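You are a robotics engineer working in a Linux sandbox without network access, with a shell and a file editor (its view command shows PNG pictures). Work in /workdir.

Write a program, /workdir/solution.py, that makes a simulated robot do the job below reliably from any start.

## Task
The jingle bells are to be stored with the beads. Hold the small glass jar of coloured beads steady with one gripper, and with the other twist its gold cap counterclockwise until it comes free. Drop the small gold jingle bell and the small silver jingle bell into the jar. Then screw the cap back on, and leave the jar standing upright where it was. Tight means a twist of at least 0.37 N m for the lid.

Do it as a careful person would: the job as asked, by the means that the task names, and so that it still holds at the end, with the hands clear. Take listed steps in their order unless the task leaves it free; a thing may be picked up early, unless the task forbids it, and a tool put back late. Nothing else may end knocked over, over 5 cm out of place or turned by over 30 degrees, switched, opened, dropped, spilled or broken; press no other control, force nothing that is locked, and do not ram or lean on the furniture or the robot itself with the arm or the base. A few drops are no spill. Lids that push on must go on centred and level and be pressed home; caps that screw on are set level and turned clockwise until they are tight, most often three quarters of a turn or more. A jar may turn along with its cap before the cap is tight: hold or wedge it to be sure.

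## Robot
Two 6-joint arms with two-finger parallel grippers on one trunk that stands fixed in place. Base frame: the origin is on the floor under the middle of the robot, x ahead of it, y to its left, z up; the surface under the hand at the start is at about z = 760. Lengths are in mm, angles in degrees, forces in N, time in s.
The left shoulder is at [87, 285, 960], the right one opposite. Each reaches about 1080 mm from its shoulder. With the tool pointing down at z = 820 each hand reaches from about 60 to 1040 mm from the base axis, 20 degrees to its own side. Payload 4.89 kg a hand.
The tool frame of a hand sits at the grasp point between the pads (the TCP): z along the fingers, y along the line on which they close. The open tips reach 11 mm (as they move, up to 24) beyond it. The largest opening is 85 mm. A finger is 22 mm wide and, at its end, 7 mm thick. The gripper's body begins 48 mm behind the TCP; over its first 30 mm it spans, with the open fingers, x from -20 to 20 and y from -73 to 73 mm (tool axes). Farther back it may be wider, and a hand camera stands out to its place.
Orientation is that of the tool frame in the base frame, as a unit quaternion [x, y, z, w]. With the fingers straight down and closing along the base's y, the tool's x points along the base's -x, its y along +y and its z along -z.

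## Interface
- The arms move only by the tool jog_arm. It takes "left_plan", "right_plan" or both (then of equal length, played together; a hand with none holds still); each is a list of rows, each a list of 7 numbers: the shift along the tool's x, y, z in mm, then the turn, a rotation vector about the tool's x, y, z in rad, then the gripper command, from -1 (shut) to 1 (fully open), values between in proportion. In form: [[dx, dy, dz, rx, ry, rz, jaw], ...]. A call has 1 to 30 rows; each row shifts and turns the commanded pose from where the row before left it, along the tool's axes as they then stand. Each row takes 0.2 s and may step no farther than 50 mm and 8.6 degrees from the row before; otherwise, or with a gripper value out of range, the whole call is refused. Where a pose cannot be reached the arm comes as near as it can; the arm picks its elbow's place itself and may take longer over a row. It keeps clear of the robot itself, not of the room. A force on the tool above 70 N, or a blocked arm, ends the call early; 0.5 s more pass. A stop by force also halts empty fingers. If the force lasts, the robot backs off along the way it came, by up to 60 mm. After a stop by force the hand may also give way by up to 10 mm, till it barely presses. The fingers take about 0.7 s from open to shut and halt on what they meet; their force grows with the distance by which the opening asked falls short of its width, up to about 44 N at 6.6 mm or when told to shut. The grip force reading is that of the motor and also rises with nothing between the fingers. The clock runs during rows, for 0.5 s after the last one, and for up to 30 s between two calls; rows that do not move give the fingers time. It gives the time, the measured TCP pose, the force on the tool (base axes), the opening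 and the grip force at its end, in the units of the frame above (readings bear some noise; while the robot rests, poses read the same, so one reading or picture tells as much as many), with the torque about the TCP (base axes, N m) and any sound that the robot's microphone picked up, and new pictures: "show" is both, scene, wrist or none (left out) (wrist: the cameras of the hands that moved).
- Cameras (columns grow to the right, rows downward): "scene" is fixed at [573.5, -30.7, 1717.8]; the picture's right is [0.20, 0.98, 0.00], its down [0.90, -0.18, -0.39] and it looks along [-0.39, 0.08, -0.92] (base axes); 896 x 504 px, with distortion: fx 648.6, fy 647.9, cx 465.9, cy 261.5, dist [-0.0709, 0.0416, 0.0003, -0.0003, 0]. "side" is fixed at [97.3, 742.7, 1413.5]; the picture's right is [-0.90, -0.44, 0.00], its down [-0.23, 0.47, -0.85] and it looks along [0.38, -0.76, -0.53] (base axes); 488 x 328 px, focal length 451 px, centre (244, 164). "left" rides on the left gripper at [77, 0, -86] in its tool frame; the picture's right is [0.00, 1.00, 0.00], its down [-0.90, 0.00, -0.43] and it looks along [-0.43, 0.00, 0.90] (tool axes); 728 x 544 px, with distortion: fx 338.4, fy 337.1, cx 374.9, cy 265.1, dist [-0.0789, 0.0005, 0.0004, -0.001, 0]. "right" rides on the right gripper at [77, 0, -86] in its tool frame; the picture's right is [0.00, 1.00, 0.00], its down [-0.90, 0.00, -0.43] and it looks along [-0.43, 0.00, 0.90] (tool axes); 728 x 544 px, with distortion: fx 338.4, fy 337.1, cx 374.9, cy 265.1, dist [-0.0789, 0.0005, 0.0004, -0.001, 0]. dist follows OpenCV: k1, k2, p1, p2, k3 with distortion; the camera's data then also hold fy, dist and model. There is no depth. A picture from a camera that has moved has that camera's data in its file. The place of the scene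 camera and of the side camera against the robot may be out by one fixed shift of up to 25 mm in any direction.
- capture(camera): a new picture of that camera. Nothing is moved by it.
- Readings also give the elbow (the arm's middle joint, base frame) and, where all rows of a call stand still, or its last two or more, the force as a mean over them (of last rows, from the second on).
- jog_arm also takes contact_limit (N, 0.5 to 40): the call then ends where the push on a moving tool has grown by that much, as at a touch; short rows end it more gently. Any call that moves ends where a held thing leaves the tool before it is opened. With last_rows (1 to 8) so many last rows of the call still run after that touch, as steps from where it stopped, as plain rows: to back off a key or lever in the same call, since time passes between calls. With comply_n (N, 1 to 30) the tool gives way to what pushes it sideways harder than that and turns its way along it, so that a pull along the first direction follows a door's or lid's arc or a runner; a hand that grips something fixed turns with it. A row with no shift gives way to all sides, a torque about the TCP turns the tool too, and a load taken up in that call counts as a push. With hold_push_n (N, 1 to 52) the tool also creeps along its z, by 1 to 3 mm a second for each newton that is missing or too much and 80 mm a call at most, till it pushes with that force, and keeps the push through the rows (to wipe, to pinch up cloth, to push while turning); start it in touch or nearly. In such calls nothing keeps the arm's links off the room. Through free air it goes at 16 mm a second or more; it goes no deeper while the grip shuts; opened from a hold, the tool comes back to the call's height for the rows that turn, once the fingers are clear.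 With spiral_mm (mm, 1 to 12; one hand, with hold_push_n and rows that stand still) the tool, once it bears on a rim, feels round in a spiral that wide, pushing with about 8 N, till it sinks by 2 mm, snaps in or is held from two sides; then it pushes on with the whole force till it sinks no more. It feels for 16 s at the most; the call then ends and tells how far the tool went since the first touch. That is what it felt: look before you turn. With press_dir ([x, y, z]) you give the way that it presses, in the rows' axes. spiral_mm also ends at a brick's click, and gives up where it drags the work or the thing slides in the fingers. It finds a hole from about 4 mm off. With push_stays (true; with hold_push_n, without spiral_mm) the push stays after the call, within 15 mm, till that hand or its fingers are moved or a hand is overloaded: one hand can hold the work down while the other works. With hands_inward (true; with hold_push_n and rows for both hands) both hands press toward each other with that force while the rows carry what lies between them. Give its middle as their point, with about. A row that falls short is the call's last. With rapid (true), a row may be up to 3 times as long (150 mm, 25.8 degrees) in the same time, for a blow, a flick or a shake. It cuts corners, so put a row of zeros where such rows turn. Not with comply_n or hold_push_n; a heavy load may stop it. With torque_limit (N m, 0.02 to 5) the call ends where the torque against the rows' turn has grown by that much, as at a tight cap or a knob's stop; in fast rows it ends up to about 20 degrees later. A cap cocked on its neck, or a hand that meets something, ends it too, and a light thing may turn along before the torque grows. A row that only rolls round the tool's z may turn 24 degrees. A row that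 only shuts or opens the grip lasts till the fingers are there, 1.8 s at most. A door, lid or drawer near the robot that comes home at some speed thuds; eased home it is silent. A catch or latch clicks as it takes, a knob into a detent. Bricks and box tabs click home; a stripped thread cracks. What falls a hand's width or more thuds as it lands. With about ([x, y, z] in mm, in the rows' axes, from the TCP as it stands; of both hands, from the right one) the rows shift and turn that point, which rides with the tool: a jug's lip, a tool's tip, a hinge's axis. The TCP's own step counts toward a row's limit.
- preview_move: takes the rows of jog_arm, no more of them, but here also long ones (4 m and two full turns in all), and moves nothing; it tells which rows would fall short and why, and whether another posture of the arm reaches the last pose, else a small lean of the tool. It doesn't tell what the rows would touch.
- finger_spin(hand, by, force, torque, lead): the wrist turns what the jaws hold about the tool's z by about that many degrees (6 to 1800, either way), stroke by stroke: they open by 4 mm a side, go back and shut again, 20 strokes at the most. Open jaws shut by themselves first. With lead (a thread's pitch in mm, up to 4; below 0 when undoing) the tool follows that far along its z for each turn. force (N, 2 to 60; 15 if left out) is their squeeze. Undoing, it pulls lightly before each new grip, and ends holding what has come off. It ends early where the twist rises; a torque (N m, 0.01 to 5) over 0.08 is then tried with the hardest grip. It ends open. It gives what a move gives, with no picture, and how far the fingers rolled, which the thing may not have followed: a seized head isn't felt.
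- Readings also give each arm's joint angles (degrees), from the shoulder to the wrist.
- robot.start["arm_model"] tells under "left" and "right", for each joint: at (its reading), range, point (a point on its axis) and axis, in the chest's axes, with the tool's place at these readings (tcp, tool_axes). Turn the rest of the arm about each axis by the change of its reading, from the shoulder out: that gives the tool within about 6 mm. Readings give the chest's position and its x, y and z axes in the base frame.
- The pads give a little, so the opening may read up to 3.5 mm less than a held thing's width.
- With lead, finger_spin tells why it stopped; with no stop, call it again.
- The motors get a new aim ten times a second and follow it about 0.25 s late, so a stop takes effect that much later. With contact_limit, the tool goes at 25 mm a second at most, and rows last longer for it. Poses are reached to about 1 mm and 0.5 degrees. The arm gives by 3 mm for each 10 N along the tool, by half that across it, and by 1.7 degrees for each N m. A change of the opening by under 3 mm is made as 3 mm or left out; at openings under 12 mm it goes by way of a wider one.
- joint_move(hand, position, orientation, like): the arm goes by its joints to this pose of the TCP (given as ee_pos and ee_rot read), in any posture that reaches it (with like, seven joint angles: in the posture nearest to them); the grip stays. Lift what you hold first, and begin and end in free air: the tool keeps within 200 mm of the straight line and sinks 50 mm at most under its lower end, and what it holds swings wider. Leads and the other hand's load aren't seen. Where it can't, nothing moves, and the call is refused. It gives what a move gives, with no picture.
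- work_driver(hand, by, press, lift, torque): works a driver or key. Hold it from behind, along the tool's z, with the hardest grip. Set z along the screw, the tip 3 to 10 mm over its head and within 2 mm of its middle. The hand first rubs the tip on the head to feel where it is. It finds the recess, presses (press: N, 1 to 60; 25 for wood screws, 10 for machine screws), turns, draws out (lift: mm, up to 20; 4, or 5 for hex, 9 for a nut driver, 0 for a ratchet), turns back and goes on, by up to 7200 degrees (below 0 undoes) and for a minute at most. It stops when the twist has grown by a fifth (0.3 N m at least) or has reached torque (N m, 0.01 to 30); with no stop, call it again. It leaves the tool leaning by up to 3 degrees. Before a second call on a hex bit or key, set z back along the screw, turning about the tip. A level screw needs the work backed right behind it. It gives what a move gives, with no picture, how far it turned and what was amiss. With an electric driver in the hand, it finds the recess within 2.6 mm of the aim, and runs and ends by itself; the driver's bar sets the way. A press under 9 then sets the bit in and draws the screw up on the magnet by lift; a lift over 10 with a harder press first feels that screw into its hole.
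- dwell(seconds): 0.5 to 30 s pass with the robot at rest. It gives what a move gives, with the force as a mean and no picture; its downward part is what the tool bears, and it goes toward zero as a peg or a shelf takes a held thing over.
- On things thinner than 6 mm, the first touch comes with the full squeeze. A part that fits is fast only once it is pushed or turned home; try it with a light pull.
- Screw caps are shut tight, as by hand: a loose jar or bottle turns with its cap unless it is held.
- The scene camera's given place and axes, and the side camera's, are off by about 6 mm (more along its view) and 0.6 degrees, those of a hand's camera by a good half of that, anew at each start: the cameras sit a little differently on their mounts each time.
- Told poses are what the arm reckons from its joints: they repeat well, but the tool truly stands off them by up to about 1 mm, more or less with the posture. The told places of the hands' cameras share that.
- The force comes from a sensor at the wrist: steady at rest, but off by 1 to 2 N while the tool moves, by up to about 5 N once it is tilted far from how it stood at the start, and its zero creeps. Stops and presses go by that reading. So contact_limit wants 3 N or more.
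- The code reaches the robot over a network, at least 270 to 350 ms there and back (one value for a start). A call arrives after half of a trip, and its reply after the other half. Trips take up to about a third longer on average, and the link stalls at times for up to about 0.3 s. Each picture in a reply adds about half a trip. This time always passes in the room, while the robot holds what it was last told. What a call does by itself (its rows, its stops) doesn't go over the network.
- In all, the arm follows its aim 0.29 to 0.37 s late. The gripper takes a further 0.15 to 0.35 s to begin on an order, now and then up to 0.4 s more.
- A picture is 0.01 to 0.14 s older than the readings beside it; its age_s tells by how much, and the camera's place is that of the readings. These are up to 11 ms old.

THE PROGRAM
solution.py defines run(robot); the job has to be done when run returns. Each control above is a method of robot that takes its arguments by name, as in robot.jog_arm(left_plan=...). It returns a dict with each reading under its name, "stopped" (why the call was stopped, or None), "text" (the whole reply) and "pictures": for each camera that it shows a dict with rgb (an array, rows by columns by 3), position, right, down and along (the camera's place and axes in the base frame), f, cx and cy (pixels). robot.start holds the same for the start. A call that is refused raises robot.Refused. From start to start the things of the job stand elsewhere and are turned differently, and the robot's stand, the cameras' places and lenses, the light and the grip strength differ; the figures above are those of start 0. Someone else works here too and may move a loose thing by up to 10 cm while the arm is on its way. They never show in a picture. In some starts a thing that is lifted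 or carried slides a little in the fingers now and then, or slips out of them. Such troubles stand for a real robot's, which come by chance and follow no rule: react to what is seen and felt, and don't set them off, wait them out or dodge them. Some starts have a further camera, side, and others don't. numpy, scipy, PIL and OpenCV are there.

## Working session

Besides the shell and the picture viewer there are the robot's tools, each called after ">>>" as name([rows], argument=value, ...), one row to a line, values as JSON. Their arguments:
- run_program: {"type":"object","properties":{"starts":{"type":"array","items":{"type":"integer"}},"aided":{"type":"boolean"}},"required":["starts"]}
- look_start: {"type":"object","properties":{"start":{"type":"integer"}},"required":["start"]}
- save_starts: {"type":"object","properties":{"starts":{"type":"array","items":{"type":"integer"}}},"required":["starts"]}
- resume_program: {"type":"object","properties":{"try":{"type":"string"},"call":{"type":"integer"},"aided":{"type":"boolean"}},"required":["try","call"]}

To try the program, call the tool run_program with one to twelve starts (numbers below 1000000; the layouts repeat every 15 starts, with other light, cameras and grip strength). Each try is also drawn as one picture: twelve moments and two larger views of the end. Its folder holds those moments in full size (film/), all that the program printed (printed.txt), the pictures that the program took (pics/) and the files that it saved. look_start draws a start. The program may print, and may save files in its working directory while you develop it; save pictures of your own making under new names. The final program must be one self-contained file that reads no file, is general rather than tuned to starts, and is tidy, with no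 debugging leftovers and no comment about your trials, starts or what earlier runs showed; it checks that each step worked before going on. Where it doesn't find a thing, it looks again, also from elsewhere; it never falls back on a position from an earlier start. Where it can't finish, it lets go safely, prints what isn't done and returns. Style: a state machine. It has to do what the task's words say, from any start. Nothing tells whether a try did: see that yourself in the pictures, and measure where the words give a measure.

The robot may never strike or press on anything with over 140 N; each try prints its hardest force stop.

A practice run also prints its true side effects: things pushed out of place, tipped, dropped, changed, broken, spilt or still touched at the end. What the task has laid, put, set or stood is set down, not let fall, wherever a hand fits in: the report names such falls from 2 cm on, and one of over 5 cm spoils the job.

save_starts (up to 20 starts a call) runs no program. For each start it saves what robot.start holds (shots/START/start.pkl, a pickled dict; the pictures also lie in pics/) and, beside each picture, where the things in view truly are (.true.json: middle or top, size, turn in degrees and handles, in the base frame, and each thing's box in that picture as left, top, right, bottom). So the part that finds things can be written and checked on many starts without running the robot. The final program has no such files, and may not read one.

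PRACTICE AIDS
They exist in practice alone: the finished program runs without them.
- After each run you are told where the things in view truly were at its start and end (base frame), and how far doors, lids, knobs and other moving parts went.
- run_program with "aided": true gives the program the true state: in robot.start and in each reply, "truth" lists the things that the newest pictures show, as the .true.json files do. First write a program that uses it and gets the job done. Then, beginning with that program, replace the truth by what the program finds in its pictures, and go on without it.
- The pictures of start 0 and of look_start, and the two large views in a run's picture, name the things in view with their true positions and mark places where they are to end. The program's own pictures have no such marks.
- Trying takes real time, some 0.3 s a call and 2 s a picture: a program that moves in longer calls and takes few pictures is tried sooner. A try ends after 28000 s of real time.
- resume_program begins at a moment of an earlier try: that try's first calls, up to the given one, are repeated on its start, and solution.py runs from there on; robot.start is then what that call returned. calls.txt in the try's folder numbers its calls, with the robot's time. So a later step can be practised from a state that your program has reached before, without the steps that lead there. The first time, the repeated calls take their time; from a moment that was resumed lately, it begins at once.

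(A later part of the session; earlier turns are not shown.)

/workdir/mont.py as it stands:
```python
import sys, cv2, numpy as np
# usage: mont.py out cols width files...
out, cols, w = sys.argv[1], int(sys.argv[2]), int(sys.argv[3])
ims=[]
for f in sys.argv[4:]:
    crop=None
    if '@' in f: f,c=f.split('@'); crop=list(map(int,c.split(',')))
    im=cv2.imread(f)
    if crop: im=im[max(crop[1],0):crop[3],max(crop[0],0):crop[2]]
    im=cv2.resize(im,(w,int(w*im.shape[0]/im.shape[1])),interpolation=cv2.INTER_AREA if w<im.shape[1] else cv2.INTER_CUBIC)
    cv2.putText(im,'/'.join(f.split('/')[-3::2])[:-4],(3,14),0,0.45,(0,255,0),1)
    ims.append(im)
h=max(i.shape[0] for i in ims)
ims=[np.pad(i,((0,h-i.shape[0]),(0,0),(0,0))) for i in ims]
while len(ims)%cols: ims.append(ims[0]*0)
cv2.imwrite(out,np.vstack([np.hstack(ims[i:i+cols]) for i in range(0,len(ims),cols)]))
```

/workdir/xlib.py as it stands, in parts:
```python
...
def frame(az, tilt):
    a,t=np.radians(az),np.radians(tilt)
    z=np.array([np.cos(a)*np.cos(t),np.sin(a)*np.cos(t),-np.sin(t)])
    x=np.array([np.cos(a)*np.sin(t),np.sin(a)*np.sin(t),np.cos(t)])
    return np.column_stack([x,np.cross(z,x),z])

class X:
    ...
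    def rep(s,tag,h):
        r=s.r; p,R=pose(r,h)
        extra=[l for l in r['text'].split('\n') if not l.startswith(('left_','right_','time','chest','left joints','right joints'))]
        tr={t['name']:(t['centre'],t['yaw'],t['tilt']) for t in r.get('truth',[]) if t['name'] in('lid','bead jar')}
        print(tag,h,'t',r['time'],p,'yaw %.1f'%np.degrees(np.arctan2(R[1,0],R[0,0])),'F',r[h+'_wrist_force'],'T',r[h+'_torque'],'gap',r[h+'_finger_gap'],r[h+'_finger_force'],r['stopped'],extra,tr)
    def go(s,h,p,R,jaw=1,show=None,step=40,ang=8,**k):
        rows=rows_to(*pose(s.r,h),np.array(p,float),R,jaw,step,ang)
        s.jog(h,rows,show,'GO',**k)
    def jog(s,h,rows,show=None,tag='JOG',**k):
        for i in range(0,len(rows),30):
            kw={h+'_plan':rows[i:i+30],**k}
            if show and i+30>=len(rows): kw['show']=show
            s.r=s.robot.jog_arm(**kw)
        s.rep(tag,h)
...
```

View /workdir/tmp/a.png

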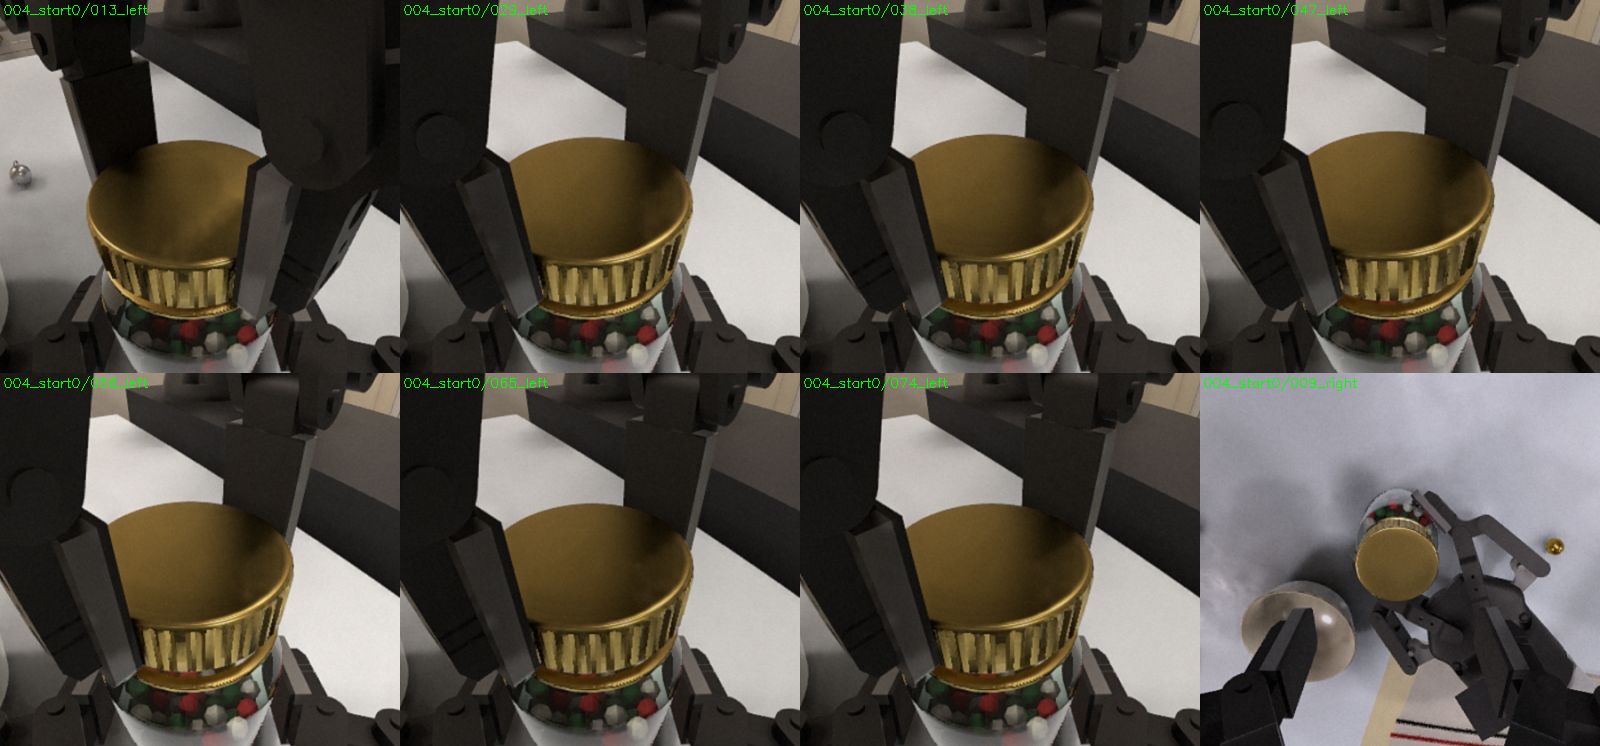

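```bash
cd /workdir
sed -i "s/tr={t\['name'\]:(t\['centre'\],t\['yaw'\],t\['tilt'\]) for t in r.get('truth',\[\]) if t\['name'\] in('lid','bead jar')}/tr=[(t['name'][0],t['centre'],t['yaw'],t['tilt']) for t in r.get('truth',[]) if t['name'] in('lid','bead jar')]/" xlib.py
cat xlib.py > solution.py; cat >> solution.py <<'EOF'
def run(robot):
    x=X(robot)
    x.jog('right',[[0,0,-5,0,0,0,-1]]*5)
    robot.capture(camera='left'); robot.capture(camera='right')
    x.jog('right',[[0,0,0,0,0,np.radians(15),-1]]*3)
    x.jog('right',[[30,0,0,0,0,0,-1]]*3, show='wrist')
    robot.capture(camera='left')
    x.jog('right',[[-30,0,0,0,0,0,-1]]*3)
    x.jog('right',[[0,0,0,0,0,-np.radians(15),-1]]*3)
    x.jog('right',[[0,0,5,0,0,0,-1]]*3)
    x.jog('right',[[0,0,1,0,0,0,-1]]*14,contact_limit=4)
    x.jog('right',[[0,0,0,0,0,0,-1]]*2)
    robot.capture(camera='left')
    for s in range(6):
        for k in range(3):
            x.jog('right',[[0,0,0,0,0,np.radians(5),-1]]*6,hold_push_n=5,torque_limit=0.3)
            if x.r['stopped']: break
        if x.r['stopped']: break
        x.jog('right',[[0,0,0,0,0,0,0.45]])
        x.jog('right',[[0,0,0,0,0,-np.radians(15),0.45]]*6)
        x.jog('right',[[0,0,0,0,0,0,-1]])
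    print(x.r['text'])
    for k in range(8):
        x.jog('right',[[0,0,0,0,0,np.radians(1),-1]]+[[0,0,0,0,0,0,-1]]*2)
        if abs(x.r['right_torque'][2])>0.9: break
    x.jog('right',[[0,0,0,0,0,0,0.6]])
    robot.capture(camera='left')
EOF
```

```text
(no output)
```

>>> resume_program(try="004_start0", call=57, aided=true)

```text
start 0: the program ran to its end; ended at 165 s after 37 calls; force stops 0; side effects: bead jar is still touched; picture: runs/005_start0/film.png
truly, at the start (base frame, mm): bead jar middle [354.0, 61.0, 804.0], turned 30.0 degrees; jingle bell middle [337.0, 204.0, 770.0], turned 94.0 degrees; jingle bell middle [407.0, -121.0, 770.0], turned -121.0 degrees; ornament stand middle [572.0, -180.0, 864.0], turned 90.0 degrees; bead bowl middle [468.0, 0.0, 783.0], turned 90.0 degrees; pipe cleaner middle [603.0, 278.0, 763.0]; pipe cleaner middle [632.0, 277.0, 763.0]; gift box lid middle [720.0, -180.0, 769.0], turned 93.0 degrees; lid middle [354.0, 61.0, 844.0], turned 29.0 degrees; star ornament middle [536.0, -345.0, 762.0], turned 110.0 degrees; rubber stamp middle [720.0, -330.0, 799.0], turned 158.0 degrees; coiling dowel middle [685.0, 230.0, 765.0], turned 94.0 degrees
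truly, at the end (base frame, mm): bead jar middle [354.0, 61.0, 804.0], turned 29.0 degrees; jingle bell middle [337.0, 204.0, 770.0], turned 94.0 degrees; jingle bell middle [407.0, -121.0, 770.0], turned -121.0 degrees; lid middle [354.0, 61.0, 844.0], turned -52.0 degrees; bead bowl middle [468.0, 0.0, 783.0], turned 90.0 degrees; ornament stand middle [572.0, -180.0, 864.0], turned 90.0 degrees; pipe cleaner middle [603.0, 278.0, 763.0]; pipe cleaner middle [632.0, 277.0, 763.0]; coiling dowel middle [685.0, 230.0, 765.0], turned 94.0 degrees; mini pom-pom middle [766.0, 30.0, 771.0], turned 126.0 degrees; mini pom-pom middle [777.0, 44.0, 771.0], turned 152.0 degrees; wooden base middle [770.0, 190.0, 765.0], turned 90.0 degrees; pom-pom tray middle [790.0, 5.0, 771.0], turned 90.0 degrees; gift box lid middle [720.0, -180.0, 769.0], turned 93.0 degrees; mini pom-pom middle [795.0, 41.0, 771.0], turned 148.0 degrees; mini pom-pom middle [797.0, -12.0, 771.0], turned 127.0 degrees
: [-0.2, -0.8, -0.7]
left_torque: [0.1, 0.15, 0.54]
left_finger_gap: 59.5
left_finger_force: 43.7
left_joint angles: [3.3, 30.4, 0.0, 128.9, 108.9, 32.8, 34.8]
left_elbow: [274.2, 400.9, 1327.0]
right_ee_pos: [354.5, 60.7, 855.2]
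right_ee_rot: [-0.252, 0.968, 0.004, -0.001]
right_wrist_force: [-0.4, -0.6, 0.5]
right_torque: [0.17, -0.08, -0.43]
right_finger_gap: 49.9
right_finger_force: 43.7
right_joint angles: [44.6, 21.1, 0.0, 110.4, 131.6, 89.5, 15.4]
right_elbow: [163.9, -308.1, 1356.9]
right joints allow a turn about the tool's z of: [160.0, -190.0]
chest position: [-0.1, -0.0, 960.0]
chest axes: [[1.0, 0.0001, 0.0001], [-0.0001, 1.0, -0.0001], [-0.0001, 0.0001, 1.0]]
stopped in row 5 (right hand): the torque grew by the amount asked; the commanded pose is now the measured one
JOG right t 151.2 [354.6  60.8 855.2] yaw -151.2 F [0.3, -1.3, 0.4] T [0.18, -0.04, -0.24] gap 49.9 43.7 None [] [('b', [354.0, 61.0, 804.0], 29.0, 0), ('l', [354.0, 61.0, 844.0], -47.0, 0)]
JOG right t 152.8 [354.5  60.8 855.2] yaw -151.8 F [0.0, -1.5, 0.6] T [0.13, 0.01, 0.15] gap 49.9 43.0 None [] [('b', [354.0, 61.0, 804.0], 28.0, 0), ('l', [354.0, 61.0, 844.0], -48.0, 0)]
JOG right t 154.4 [354.4  60.8 855.2] yaw -152.3 F [-0.2, -1.2, 0.2] T [0.14, -0.02, 0.35] gap 49.9 43.2 None [] [('b', [354.0, 61.0, 804.0], 28.0, 0), ('l', [354.0, 61.0, 844.0], -48.0, 0)]
JOG right t 156.0 [354.3  60.8 855.2] yaw -153.2 F [0.0, -1.9, 0.0] T [0.21, -0.01, 0.51] gap 49.9 43.9 None [] [('b', [354.0, 61.0, 804.0], 28.0, 0), ('l', [354.0, 61.0, 844.0], -49.0, 0)]
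JOG right t 157.5 [354.3  60.8 855.1] yaw -154.1 F [0.4, -1.4, 0.0] T [0.13, 0.01, 0.55] gap 49.9 43.8 None [] [('b', [354.0, 61.0, 804.0], 28.0, 0), ('l', [354.0, 61.0, 844.0], -50.0, 0)]
JOG right t 159.1 [354.3  60.8 855.1] yaw -155.2 F [0.3, -1.4, 0.2] T [0.13, 0.02, 0.57] gap 49.9 43.6 None [] [('b', [354.0, 61.0, 804.0], 28.0, 0), ('l', [354.0, 61.0, 844.0], -51.0, 0)]
JOG right t 160.7 [354.3  60.8 855.1] yaw -155.9 F [0.1, -1.2, 0.7] T [0.1, -0.02, 0.58] gap 49.9 43.1 None [] [('b', [354.0, 61.0, 804.0], 28.0, 0), ('l', [354.0, 61.0, 844.0], -52.0, 0)]
JOG right t 162.3 [354.3  60.8 855.1] yaw -156.9 F [-0.1, -1.1, 0.8] T [0.05, -0.05, 0.62] gap 49.9 44.1 None [] [('b', [354.0, 61.0, 804.0], 28.0, 0), ('l', [354.0, 61.0, 844.0], -53.0, 0)]
JOG right t 164.1 [354.3  60.8 855.1] yaw -157.9 F [0.2, -0.7, 0.3] T [0.06, 0.01, 0.03] gap 67.5 0.0 None [] [('b', [354.0, 61.0, 804.0], 29.0, 0), ('l', [354.0, 61.0, 844.0], -52.0, 0)]
```

```bash
cd /workdir; grep JOG runs/005_start0/printed.txt | sed -e "s/None \[\]//; s/JOG right//; s/\.0//g" | cut -c1-260 | head -27; P=runs/005_start0/pics; ls $P/*.png;  python3 mont.py tmp/a.png 3 500 $(ls $P/*.png | grep -v 000_ | sed 's/$/@130,0,620,480/')
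```

```text
 t 101.4 [355.2  61.  887.3] yaw -74.8 F [-0.3, -0.6, -0.1] T [07, -07, 05] gap 49.9 43.3  [('b', [354, 61, 804], 29, 0), ('l', [355, 61, 873], -151, 0)]
 t 104.3 [355.2  61.1 887.1] yaw -119.8 F [-0.8, -0.7, 0.2] T [08, -0.11, 02] gap 49.9 42.7  [('b', [354, 61, 804], 29, 0), ('l', [355, 61, 872], 164, 0)]
 t 106 [309.9 -17.1 887.3] yaw -119.7 F [-0.5, -0.6, 0] T [06, -0.11, 02] gap 49.9 43.6  [('b', [354, 61, 804], 29, 0), ('l', [309, -17, 872], 164, 0)]
 t 108.4 [355.   61.4 887.8] yaw -119.7 F [-0.8, -0.3, 0] T [03, -0.14, 02] gap 49.9 43.1  [('b', [354, 61, 804], 29, 0), ('l', [354, 61, 873], 164, 0)]
 t 110 [354.9  61.  887.7] yaw -75.1 F [-0.6, -0.9, -0.2] T [0.12, -0.11, 04] gap 49.9 43.5  [('b', [354, 61, 804], 29, 0), ('l', [355, 61, 873], -151, 0)]
 t 111.6 [354.7  61.1 872.9] yaw -74.7 F [0.1, -0.3, 0.3] T [03, 02, 04] gap 49.9 43.5  [('b', [354, 61, 804], 29, 0), ('l', [355, 61, 858], -151, 0)]
 t 114.9 [354.2  61.2 862. ] yaw -74.7 F [0, -0.3, -0.5] T [04, 06, 05] gap 49.9 43.5 stopped in row 12 (right hand): the force on the tool changed by as much as was asked; the commanded pose now lies on the row's line, as far along as the tool got ["stopped i
 t 116.3 [354.2  61.2 862. ] yaw -74.7 F [0.2, -0.2, -0.3] T [02, 06, 06] gap 49.9 43.5  [('b', [354, 61, 804], 29, 0), ('l', [354, 61, 847], -151, 0)]
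 t 119.1 [354.3  61.4 861.6] yaw -104.8 F [-1.9, -1.2, 5.4] T [-03, -08, 09] gap 49.9 43  [('b', [354, 61, 804], 29, 0), ('l', [354, 61, 847], 179, 0)]
 t 121.3 [354.7  61.3 861. ] yaw -134.8 F [-1.5, -2, 4.7] T [04, -04, 09] gap 49.9 43.6  [('b', [354, 61, 804], 29, 0), ('l', [354, 61, 846], 149, 0)]
 t 123.5 [354.8  61.2 860.7] yaw -164.8 F [-1, -2.3, 5] T [05, 08, 08] gap 49.9 43.3  [('b', [354, 61, 804], 29, 0), ('l', [354, 61, 846], 119, 0)]
 t 125.5 [354.8  61.1 860.7] yaw -164.8 F [0.3, -0.6, 0.3] T [07, 02, 04] gap 62.1 0.1  [('b', [354, 61, 804], 29, 0), ('l', [354, 61, 846], 119, 0)]
 t 127.8 [354.6  60.5 858.9] yaw -74.8 F [0, -0.2, 0] T [02, -03, 01] gap 62.1 0.1  [('b', [354, 61, 804], 29, 0), ('l', [354, 61, 846], 119, 0)]
 t 130.2 [354.5  61.  859.1] yaw -74.8 F [-0.1, -0.3, 0.1] T [0, 07, 02] gap 50.9 43.3  [('b', [354, 61, 804], 29, 0), ('l', [354, 61, 846], 119, 0)]
 t 132.4 [354.5  61.  858.8] yaw -104.7 F [-1.9, -1.4, 4.6] T [03, -05, 0.1] gap 50.9 43.5  [('b', [354, 61, 804], 29, 0), ('l', [354, 61, 846], 89, 0)]
 t 134.6 [354.5  61.  858.4] yaw -134.7 F [-1.7, -1.6, 4.3] T [04, -05, 09] gap 50.9 42.9  [('b', [354, 61, 804], 29, 0), ('l', [354, 61, 845], 59, 0)]
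 t 136.8 [354.6  61.1 858.1] yaw -164.8 F [-1, -1.6, 4.5] T [0.13, -05, 08] gap 50.9 43.7  [('b', [354, 61, 804], 29, 0), ('l', [354, 61, 845], 29, 0)]
 t 138.8 [354.4  61.  858.2] yaw -164.9 F [-0.2, -0.4, -0.2] T [05, -02, 04] gap 61.6 0.2  [('b', [354, 61, 804], 29, 0), ('l', [354, 61, 845], 29, 0)]
 t 140.9 [354.5  61.3 855.9] yaw -74.6 F [-0.2, -0.7, 0.3] T [09, -04, 04] gap 61.6 0  [('b', [354, 61, 804], 29, 0), ('l', [354, 61, 845], 29, 0)]
 t 143.3 [354.2  61.3 856.1] yaw -74.8 F [-0.5, -1.1, 0.4] T [0.13, -07, 04] gap 49.9 43.4  [('b', [354, 61, 804], 29, 0), ('l', [354, 61, 845], 29, 0)]
 t 145.6 [354.3  61.3 855.8] yaw -104.7 F [-1.7, -1.5, 4.8] T [05, -0.12, 09] gap 49.9 43.5  [('b', [354, 61, 804], 29, 0), ('l', [354, 61, 845], -1, 0)]
 t 147.8 [354.4  61.2 855.4] yaw -134.6 F [-1, -0.8, 4.7] T [-01, -04, 0.11] gap 49.9 43.2  [('b', [354, 61, 804], 29, 0), ('l', [354, 61, 844], -31, 0)]
 t 149.6 [354.5  60.7 855.2] yaw -150.8 F [-0.4, -0.6, 0.5] T [0.17, -08, -0.43] gap 49.9 43.7 stopped in row 5 (right hand): the torque grew by the amount asked; the commanded pose is now the measured one ['stopped in row 5 (right hand): the torque grew by th
 t 151.2 [354.6  60.8 855.2] yaw -151.2 F [0.3, -1.3, 0.4] T [0.18, -04, -0.24] gap 49.9 43.7  [('b', [354, 61, 804], 29, 0), ('l', [354, 61, 844], -47, 0)]
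 t 152.8 [354.5  60.8 855.2] yaw -151.8 F [0, -1.5, 0.6] T [0.13, 01, 0.15] gap 49.9 43  [('b', [354, 61, 804], 28, 0), ('l', [354, 61, 844], -48, 0)]
 t 154.4 [354.4  60.8 855.2] yaw -152.3 F [-0.2, -1.2, 0.2] T [0.14, -02, 0.35] gap 49.9 43.2  [('b', [354, 61, 804], 28, 0), ('l', [354, 61, 844], -48, 0)]
 t 156 [354.3  60.8 855.2] yaw -153.2 F [0, -1.9, 0] T [0.21, -01, 0.51] gap 49.9 43.9  [('b', [354, 61, 804], 28, 0), ('l', [354, 61, 844], -49, 0)]
runs/005_start0/pics/077_left.png
runs/005_start0/pics/078_right.png
runs/005_start0/pics/080_right.png
runs/005_start0/pics/081_left.png
runs/005_start0/pics/089_left.png
runs/005_start0/pics/120_left.png
```

View /workdir/tmp/a.png

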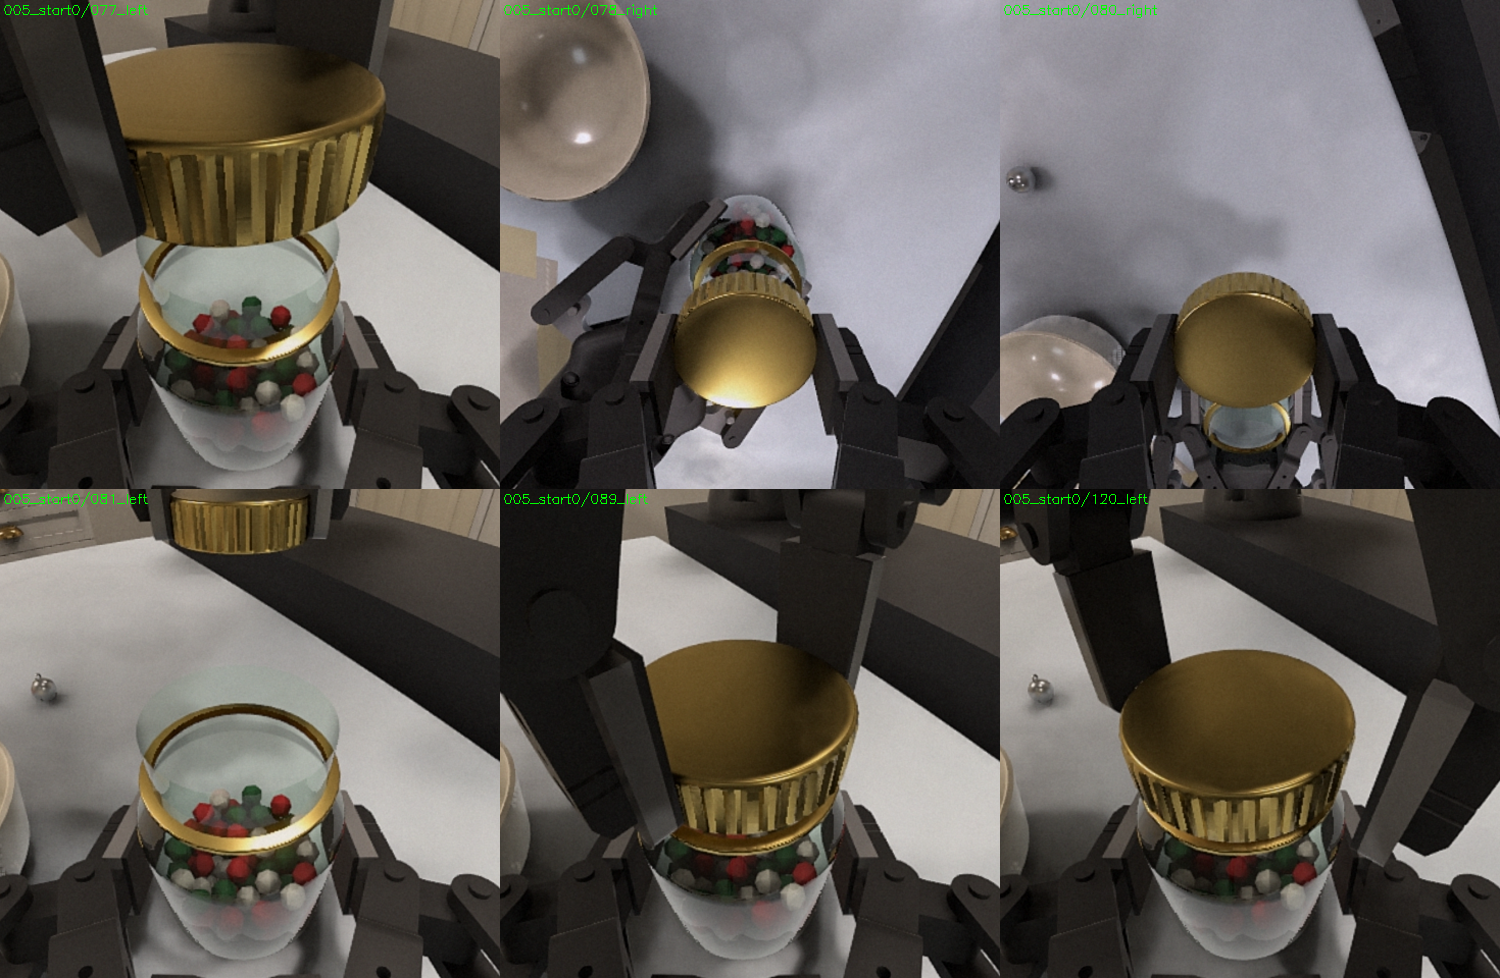

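```bash
cd /workdir; df -h . | tail -1
cat xlib.py > solution.py; cat >> solution.py <<'EOF'
def run(robot):
    x=X(robot)
    x.jog('right',[[0,0,-4,0,0,0,-1]]*4)
    for off in [(1.5,0),(2.5,0),(4,0),(0,1.5),(0,2.5),(0,4)]:
        print('OFFSET',off)
        x.go('right',[354.5+off[0],61.1+off[1],876],frame(285,90),jaw=-1)
        x.jog('right',[[0,0,1,0,0,0,-1]]*18,contact_limit=4)
        x.jog('right',[[0,0,0,0,0,0,-1]]*8,hold_push_n=6)
        x.go('right',[*x.r['right_ee_pos'][:2],877],frame(285,90),jaw=-1,step=4)
    x.go('right',[354.5,61.1,876],frame(285,90),jaw=-1)
    x.jog('right',[[0,0,1,0,0,0,-1]]*18,contact_limit=4)
    for s in range(6):
        x.jog('right',[[0,0,0,0,0,np.radians(5),-1]]*18,hold_push_n=5,torque_limit=0.3)
        if x.r['stopped']: break
        x.jog('right',[[0,0,-1,0,0,0,0.45]])
        x.jog('right',[[0,0,0,0,0,-np.radians(15),0.45]]*6)
        x.jog('right',[[0,0,0,0,0,0,-1]])
    x.jog('right',[[0,0,0,0,0,0,0.45]])
    x.go('right',[354.5,61.1,858],frame(285,90),jaw=0.45)
    x.jog('right',[[0,0,0,0,0,0,-1]])
    for k in range(16):
        x.jog('right',[[0,0,0,0,0,np.radians(5),-1]]+[[0,0,0,0,0,0,-1]]*2)
EOF
sed -i "s/r\['stopped'\],extra,tr)/str(r['stopped'])[:12],[e[:60] for e in extra if not e.startswith('stopped')],tr)/" solution.py xlib.py
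```

```text
/dev/vda        252G  1.6G   80G   2% /
```

>>> resume_program(try="004_start0", call=57, aided=true)

```text
start 0: the program ran to its end; ended at 212 s after 55 calls; force stops 0; side effects: bead jar is still touched; bead jar/cap is still touched; picture: runs/006_start0/film.png
truly, at the start (base frame, mm): bead jar middle [354.0, 61.0, 804.0], turned 30.0 degrees; jingle bell middle [337.0, 204.0, 770.0], turned 94.0 degrees; jingle bell middle [407.0, -121.0, 770.0], turned -121.0 degrees; ornament stand middle [572.0, -180.0, 864.0], turned 90.0 degrees; bead bowl middle [468.0, 0.0, 783.0], turned 90.0 degrees; pipe cleaner middle [603.0, 278.0, 763.0]; pipe cleaner middle [632.0, 277.0, 763.0]; gift box lid middle [720.0, -180.0, 769.0], turned 93.0 degrees; lid middle [354.0, 61.0, 844.0], turned 29.0 degrees; star ornament middle [536.0, -345.0, 762.0], turned 110.0 degrees; rubber stamp middle [720.0, -330.0, 799.0], turned 158.0 degrees; coiling dowel middle [685.0, 230.0, 765.0], turned 94.0 degrees
truly, at the end (base frame, mm): bead jar middle [355.0, 63.0, 804.0], turned 12.0 degrees; jingle bell middle [337.0, 204.0, 770.0], turned 94.0 degrees; jingle bell middle [407.0, -121.0, 770.0], turned -121.0 degrees; lid middle [355.0, 63.0, 844.0], turned -80.0 degrees; bead bowl middle [468.0, 0.0, 783.0], turned 90.0 degrees; ornament stand middle [572.0, -180.0, 864.0], turned 90.0 degrees; pipe cleaner middle [603.0, 278.0, 763.0]; pipe cleaner middle [632.0, 277.0, 763.0]; coiling dowel middle [685.0, 230.0, 765.0], turned 94.0 degrees; mini pom-pom middle [758.0, 15.0, 771.0], turned 105.0 degrees; mini pom-pom middle [766.0, 30.0, 771.0], turned 126.0 degrees; mini pom-pom middle [777.0, 44.0, 771.0], turned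 152.0 degrees; mini pom-pom middle [776.0, 11.0, 771.0], turned 110.0 degrees; mini pom-pom middle [783.0, 28.0, 771.0], turned 94.0 degrees; wooden base middle [770.0, 190.0, 765.0], turned 90.0 degrees; gift box lid middle [720.0, -180.0, 769.0], turned 93.0 degrees
0, 61.0, 844.0], -60.0, 0)]
JOG right t 192.5 [353.9  61.2 857.9] yaw -92.9 F [-3.6, 0.3, -0.3] T [0.05, 0.06, 1.22] gap 49.9 42.9 None [] [('b', [354.0, 61.0, 804.0], 27.0, 0), ('l', [354.0, 61.0, 844.0], -64.0, 0)]
JOG right t 194.1 [354.1  61.8 857.8] yaw -97.1 F [-2.8, 0.7, -0.1] T [0.21, -0.18, 1.63] gap 49.9 43.9 None [] [('b', [354.0, 62.0, 804.0], 23.0, 0), ('l', [354.0, 62.0, 844.0], -69.0, 0)]
JOG right t 195.7 [354.7  62.2 858. ] yaw -103.1 F [0.2, 3.4, -0.8] T [0.28, -0.13, 1.1] gap 49.9 44.0 None [] [('b', [355.0, 63.0, 804.0], 17.0, 1), ('l', [355.0, 62.0, 844.0], -75.0, 0)]
JOG right t 197.3 [354.4  62.  857.9] yaw -107.5 F [-1.3, 3.0, 0.1] T [0.18, -0.14, 1.44] gap 49.9 43.5 None [] [('b', [354.0, 62.0, 804.0], 12.0, 0), ('l', [354.0, 62.0, 844.0], -79.0, 0)]
JOG right t 198.9 [354.2  61.4 858. ] yaw -112.0 F [-1.2, 0.6, -0.9] T [0.05, -0.07, 1.66] gap 50.4 43.6 None [] [('b', [354.0, 63.0, 804.0], 11.0, 0), ('l', [354.0, 62.0, 844.0], -80.0, 0)]
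JOG right t 200.5 [353.9  60.7 858. ] yaw -118.2 F [-1.1, -3.3, -0.4] T [0.11, -0.07, 1.07] gap 50.9 43.4 None [] [('b', [355.0, 64.0, 804.0], 12.0, 0), ('l', [355.0, 64.0, 844.0], -79.0, 0)]
JOG right t 202.1 [354.4  61.8 858.1] yaw -123.5 F [-0.6, 1.5, 0.0] T [0.25, -0.07, 0.78] gap 50.4 43.7 None [] [('b', [355.0, 63.0, 804.0], 13.0, 0), ('l', [354.0, 63.0, 844.0], -78.0, 0)]
JOG right t 203.7 [354.1  61.9 858.1] yaw -127.9 F [-1.2, -1.5, -0.5] T [0.15, -0.15, 1.17] gap 49.9 43.5 None [] [('b', [355.0, 63.0, 804.0], 12.0, 0), ('l', [355.0, 63.0, 844.0], -79.0, 0)]
JOG right t 205.3 [353.7  61.1 858. ] yaw -132.1 F [-3.2, -0.6, -0.2] T [0.14, -0.03, 1.52] gap 50.4 43.7 None [] [('b', [355.0, 63.0, 804.0], 11.0, 0), ('l', [355.0, 63.0, 844.0], -80.0, 0)]
JOG right t 206.9 [353.6  61.3 858. ] yaw -136.9 F [-3.8, -0.7, 0.0] T [0.19, -0.05, 1.76] gap 50.4 43.8 None [] [('b', [355.0, 63.0, 804.0], 10.0, 0), ('l', [355.0, 63.0, 844.0], -81.0, 0)]
JOG right t 208.5 [353.3  61.  857.9] yaw -143.2 F [-5.3, -2.4, 0.8] T [0.13, 0.01, 1.1] gap 50.9 43.6 None [] [('b', [356.0, 64.0, 804.0], 12.0, 0), ('l', [357.0, 64.0, 844.0], -80.0, 0)]
JOG right t 210.1 [353.8  61.4 858. ] yaw -148.2 F [-2.6, 1.2, 0.1] T [0.24, -0.09, 1.0] gap 50.4 43.6 None [] [('b', [355.0, 63.0, 804.0], 12.0, 0), ('l', [355.0, 63.0, 844.0], -79.0, 0)]
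JOG right t 211.7 [353.7  61.5 858. ] yaw -152.9 F [-3.2, 1.4, 0.7] T [0.16, 0.01, 1.1] gap 50.4 43.8 None [] [('b', [355.0, 63.0, 804.0], 12.0, 0), ('l', [355.0, 63.0, 844.0], -80.0, 0)]
```

```bash
cd /workdir; sed -e "s/None \[\]//; s/JOG right//; s/\.0,/,/g; s/\.0\]/]/g; s/gap [0-9.]* [0-9.]*//" runs/006_start0/printed.txt | grep -v '^GO' | cut -c1-200 | head -60
```

```text
 t 101.2 [354.2  61.1 878.7] yaw -74.8 F [-0.2, -0.1, -1] T [0, -0.02, 0.03]   [('b', [354, 61, 804], 29, 0), ('l', [354, 61, 864], -151, 0)]
OFFSET (1.5, 0)
 t 104.9 [356.4  60.4 870.4] yaw -74.8 F [0.1, -0.8, 0.6] T [0.09, -0.02, 0.03]  stopped in r [] [('b', [354, 61, 804], 29, 0), ('l', [356, 60, 856], -151, 0)]
 t 107.4 [356.5  60.7 870.1] yaw -74.8 F [-1.1, -1.9, 7.8] T [0.01, 0.13, 0.05]   [('b', [354, 61, 804], 29, 0), ('l', [356, 61, 855], -151, 0)]
OFFSET (2.5, 0)
 t 112.6 [357.4  61.5 870.7] yaw -74.9 F [0.4, -0.1, 0.9] T [0.01, 0.03, 0.04]  stopped in r [] [('b', [354, 61, 804], 29, 0), ('l', [357, 61, 856], -151, 1)]
 t 115.2 [357.4  61.9 870.5] yaw -74.9 F [1.2, -1.3, 7] T [-0.16, 0.09, 0.07]   [('b', [354, 61, 804], 29, 0), ('l', [357, 62, 856], -151, 0)]
OFFSET (4, 0)
 t 120.4 [359.1  60.5 870.2] yaw -74.9 F [-0.3, -0.4, 1.1] T [0.04, -0.07, 0.03]  stopped in r [] [('b', [354, 61, 804], 29, 0), ('l', [359, 60, 856], -151, 0)]
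 t 123.0 [359.2  60.6 870.1] yaw -74.9 F [-0.8, -1.4, 5.6] T [0.07, 0, 0.04]   [('b', [354, 61, 804], 29, 0), ('l', [359, 60, 855], -151, 0)]
OFFSET (0, 1.5)
 t 128.0 [355.2  62.5 870.6] yaw -74.9 F [-0.2, -0.5, 1] T [0.04, -0.04, 0.05]  stopped in r [] [('b', [354, 61, 804], 29, 0), ('l', [355, 62, 856], -151, 0)]
 t 130.6 [355.4  62.7 870.5] yaw -74.9 F [-0.8, -1.4, 4.9] T [-0.03, 0.01, 0.04]   [('b', [354, 61, 804], 29, 0), ('l', [355, 62, 855], -151, 0)]
OFFSET (0, 2.5)
 t 135.7 [354.4  63.7 870.4] yaw -74.9 F [-0.3, -0.6, -0.3] T [0.07, -0.01, 0.05]  stopped in r [] [('b', [354, 61, 804], 29, 0), ('l', [354, 64, 856], -151, 0)]
 t 138.3 [354.7  64.  870.2] yaw -74.9 F [-1.2, -1.6, 6.4] T [-0.07, 0.07, 0.05]   [('b', [354, 61, 804], 29, 0), ('l', [355, 64, 855], -151, 0)]
OFFSET (0, 4)
 t 143.6 [354.5  64.7 870.6] yaw -74.9 F [-0.5, -0.3, 0.2] T [0.03, -0.08, 0.05]  stopped in r [] [('b', [354, 61, 804], 29, 0), ('l', [354, 65, 856], -151, 1)]
 t 146.2 [354.8  65.  870.4] yaw -74.9 F [-1, -1, 5.1] T [-0.09, 0.01, 0.03]   [('b', [354, 61, 804], 29, 0), ('l', [355, 65, 856], -151, 0)]
 t 152.8 [353.8  60.9 861.9] yaw -74.9 F [-0.2, -0.7, -1.3] T [0.02, -0.05, 0.03]  stopped in r [] [('b', [354, 61, 804], 29, 0), ('l', [354, 61, 847], -151, 0)]
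 t 157.4 [354.2  60.9 860.8] yaw -164.7 F [-1.7, -1.8, 4.3] T [0.01, -0.08, 0.07]   [('b', [354, 61, 804], 29, 0), ('l', [354, 61, 846], 119, 0)]
 t 159.2 [354.2  60.9 860.1] yaw -165.2 F [-0.4, -0.7, 0.4] T [0.09, -0.09, 0.04]   [('b', [354, 61, 804], 29, 0), ('l', [354, 61, 846], 119, 0)]
 t 161.4 [354.4  61.  860.2] yaw -74.8 F [-0.4, -0.8, 0] T [0.09, -0.07, 0.03]   [('b', [354, 61, 804], 29, 0), ('l', [354, 61, 846], 119, 0)]
 t 163.8 [354.1  61.  860.3] yaw -74.9 F [-1.1, -1.2, 2.5] T [0.1, 0, 0.04]   [('b', [354, 61, 804], 29, 0), ('l', [354, 61, 846], 119, 0)]
 t 168.4 [354.4  61.1 859.5] yaw -165.1 F [-2, -2.3, 5.9] T [0.14, -0.06, 0.09]   [('b', [354, 61, 804], 29, 0), ('l', [354, 61, 845], 29, 0)]
 t 170.2 [354.4  61.2 859.4] yaw -165.1 F [-0.6, -0.7, 0.5] T [0.09, -0.1, 0.04]   [('b', [354, 61, 804], 29, 0), ('l', [354, 61, 845], 29, 0)]
 t 172.4 [354.   61.4 858.4] yaw -75.1 F [-0.3, -0.3, -0.6] T [0.03, -0.04, 0.03]   [('b', [354, 61, 804], 29, 0), ('l', [354, 61, 845], 29, 0)]
 t 174.8 [353.7  61.1 858.7] yaw -75.3 F [0.5, 1.3, 0.1] T [-0.07, 0.06, 0.08]   [('b', [354, 61, 804], 29, 0), ('l', [354, 61, 845], 29, 0)]
 t 179.0 [354.3  61.4 857.9] yaw -150.0 F [-0.7, -1, -0.6] T [0.14, -0.04, -0.38]  stopped in r [] [('b', [354, 61, 804], 30, 0), ('l', [354, 61, 844], -46, 0)]
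 t 180.6 [354.3  61.4 858. ] yaw -149.3 F [-0.7, -1, -0.7] T [0.14, -0.1, 0.04]   [('b', [354, 61, 804], 29, 0), ('l', [354, 61, 844], -46, 0)]
 t 186.0 [354.1  61.5 858. ] yaw -74.8 F [-1.3, -0.9, -0.4] T [0.1, 0, 0.05]   [('b', [354, 61, 804], 29, 0), ('l', [354, 61, 844], -46, 0)]
 t 187.6 [353.9  61.4 857.9] yaw -79.1 F [-2.8, -1.8, 0.9] T [0.18, 0.03, 0.48]   [('b', [354, 61, 804], 28, 0), ('l', [354, 61, 844], -51, 0)]
 t 189.3 [353.7  61.3 858. ] yaw -83.8 F [-3.8, -0.9, 1.1] T [0.07, -0.11, 0.61]   [('b', [354, 61, 804], 28, 0), ('l', [354, 61, 844], -55, 0)]
 t 190.9 [354.1  61.2 857.9] yaw -88.5 F [-3.2, -0.6, 0.1] T [0.1, 0.05, 0.71]   [('b', [354, 61, 804], 28, 0), ('l', [354, 61, 844], -60, 0)]
 t 192.5 [353.9  61.2 857.9] yaw -92.9 F [-3.6, 0.3, -0.3] T [0.05, 0.06, 1.22]   [('b', [354, 61, 804], 27, 0), ('l', [354, 61, 844], -64, 0)]
 t 194.1 [354.1  61.8 857.8] yaw -97.1 F [-2.8, 0.7, -0.1] T [0.21, -0.18, 1.63]   [('b', [354, 62, 804], 23, 0), ('l', [354, 62, 844], -69, 0)]
 t 195.7 [354.7  62.2 858. ] yaw -103.1 F [0.2, 3.4, -0.8] T [0.28, -0.13, 1.1]   [('b', [355, 63, 804], 17, 1), ('l', [355, 62, 844], -75, 0)]
 t 197.3 [354.4  62.  857.9] yaw -107.5 F [-1.3, 3, 0.1] T [0.18, -0.14, 1.44]   [('b', [354, 62, 804], 12, 0), ('l', [354, 62, 844], -79, 0)]
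 t 198.9 [354.2  61.4 858. ] yaw -112.0 F [-1.2, 0.6, -0.9] T [0.05, -0.07, 1.66]   [('b', [354, 63, 804], 11, 0), ('l', [354, 62, 844], -80, 0)]
 t 200.5 [353.9  60.7 858. ] yaw -118.2 F [-1.1, -3.3, -0.4] T [0.11, -0.07, 1.07]   [('b', [355, 64, 804], 12, 0), ('l', [355, 64, 844], -79, 0)]
 t 202.1 [354.4  61.8 858.1] yaw -123.5 F [-0.6, 1.5, 0] T [0.25, -0.07, 0.78]   [('b', [355, 63, 804], 13, 0), ('l', [354, 63, 844], -78, 0)]
 t 203.7 [354.1  61.9 858.1] yaw -127.9 F [-1.2, -1.5, -0.5] T [0.15, -0.15, 1.17]   [('b', [355, 63, 804], 12, 0), ('l', [355, 63, 844], -79, 0)]
 t 205.3 [353.7  61.1 858. ] yaw -132.1 F [-3.2, -0.6, -0.2] T [0.14, -0.03, 1.52]   [('b', [355, 63, 804], 11, 0), ('l', [355, 63, 844], -80, 0)]
 t 206.9 [353.6  61.3 858. ] yaw -136.9 F [-3.8, -0.7, 0] T [0.19, -0.05, 1.76]   [('b', [355, 63, 804], 10, 0), ('l', [355, 63, 844], -81, 0)]
 t 208.5 [353.3  61.  857.9] yaw -143.2 F [-5.3, -2.4, 0.8] T [0.13, 0.01, 1.1]   [('b', [356, 64, 804], 12, 0), ('l', [357, 64, 844], -80, 0)]
 t 210.1 [353.8  61.4 858. ] yaw -148.2 F [-2.6, 1.2, 0.1] T [0.24, -0.09, 1]   [('b', [355, 63, 804], 12, 0), ('l', [355, 63, 844], -79, 0)]
 t 211.7 [353.7  61.5 858. ] yaw -152.9 F [-3.2, 1.4, 0.7] T [0.16, 0.01, 1.1]   [('b', [355, 63, 804], 12, 0), ('l', [355, 63, 844], -80, 0)]
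```

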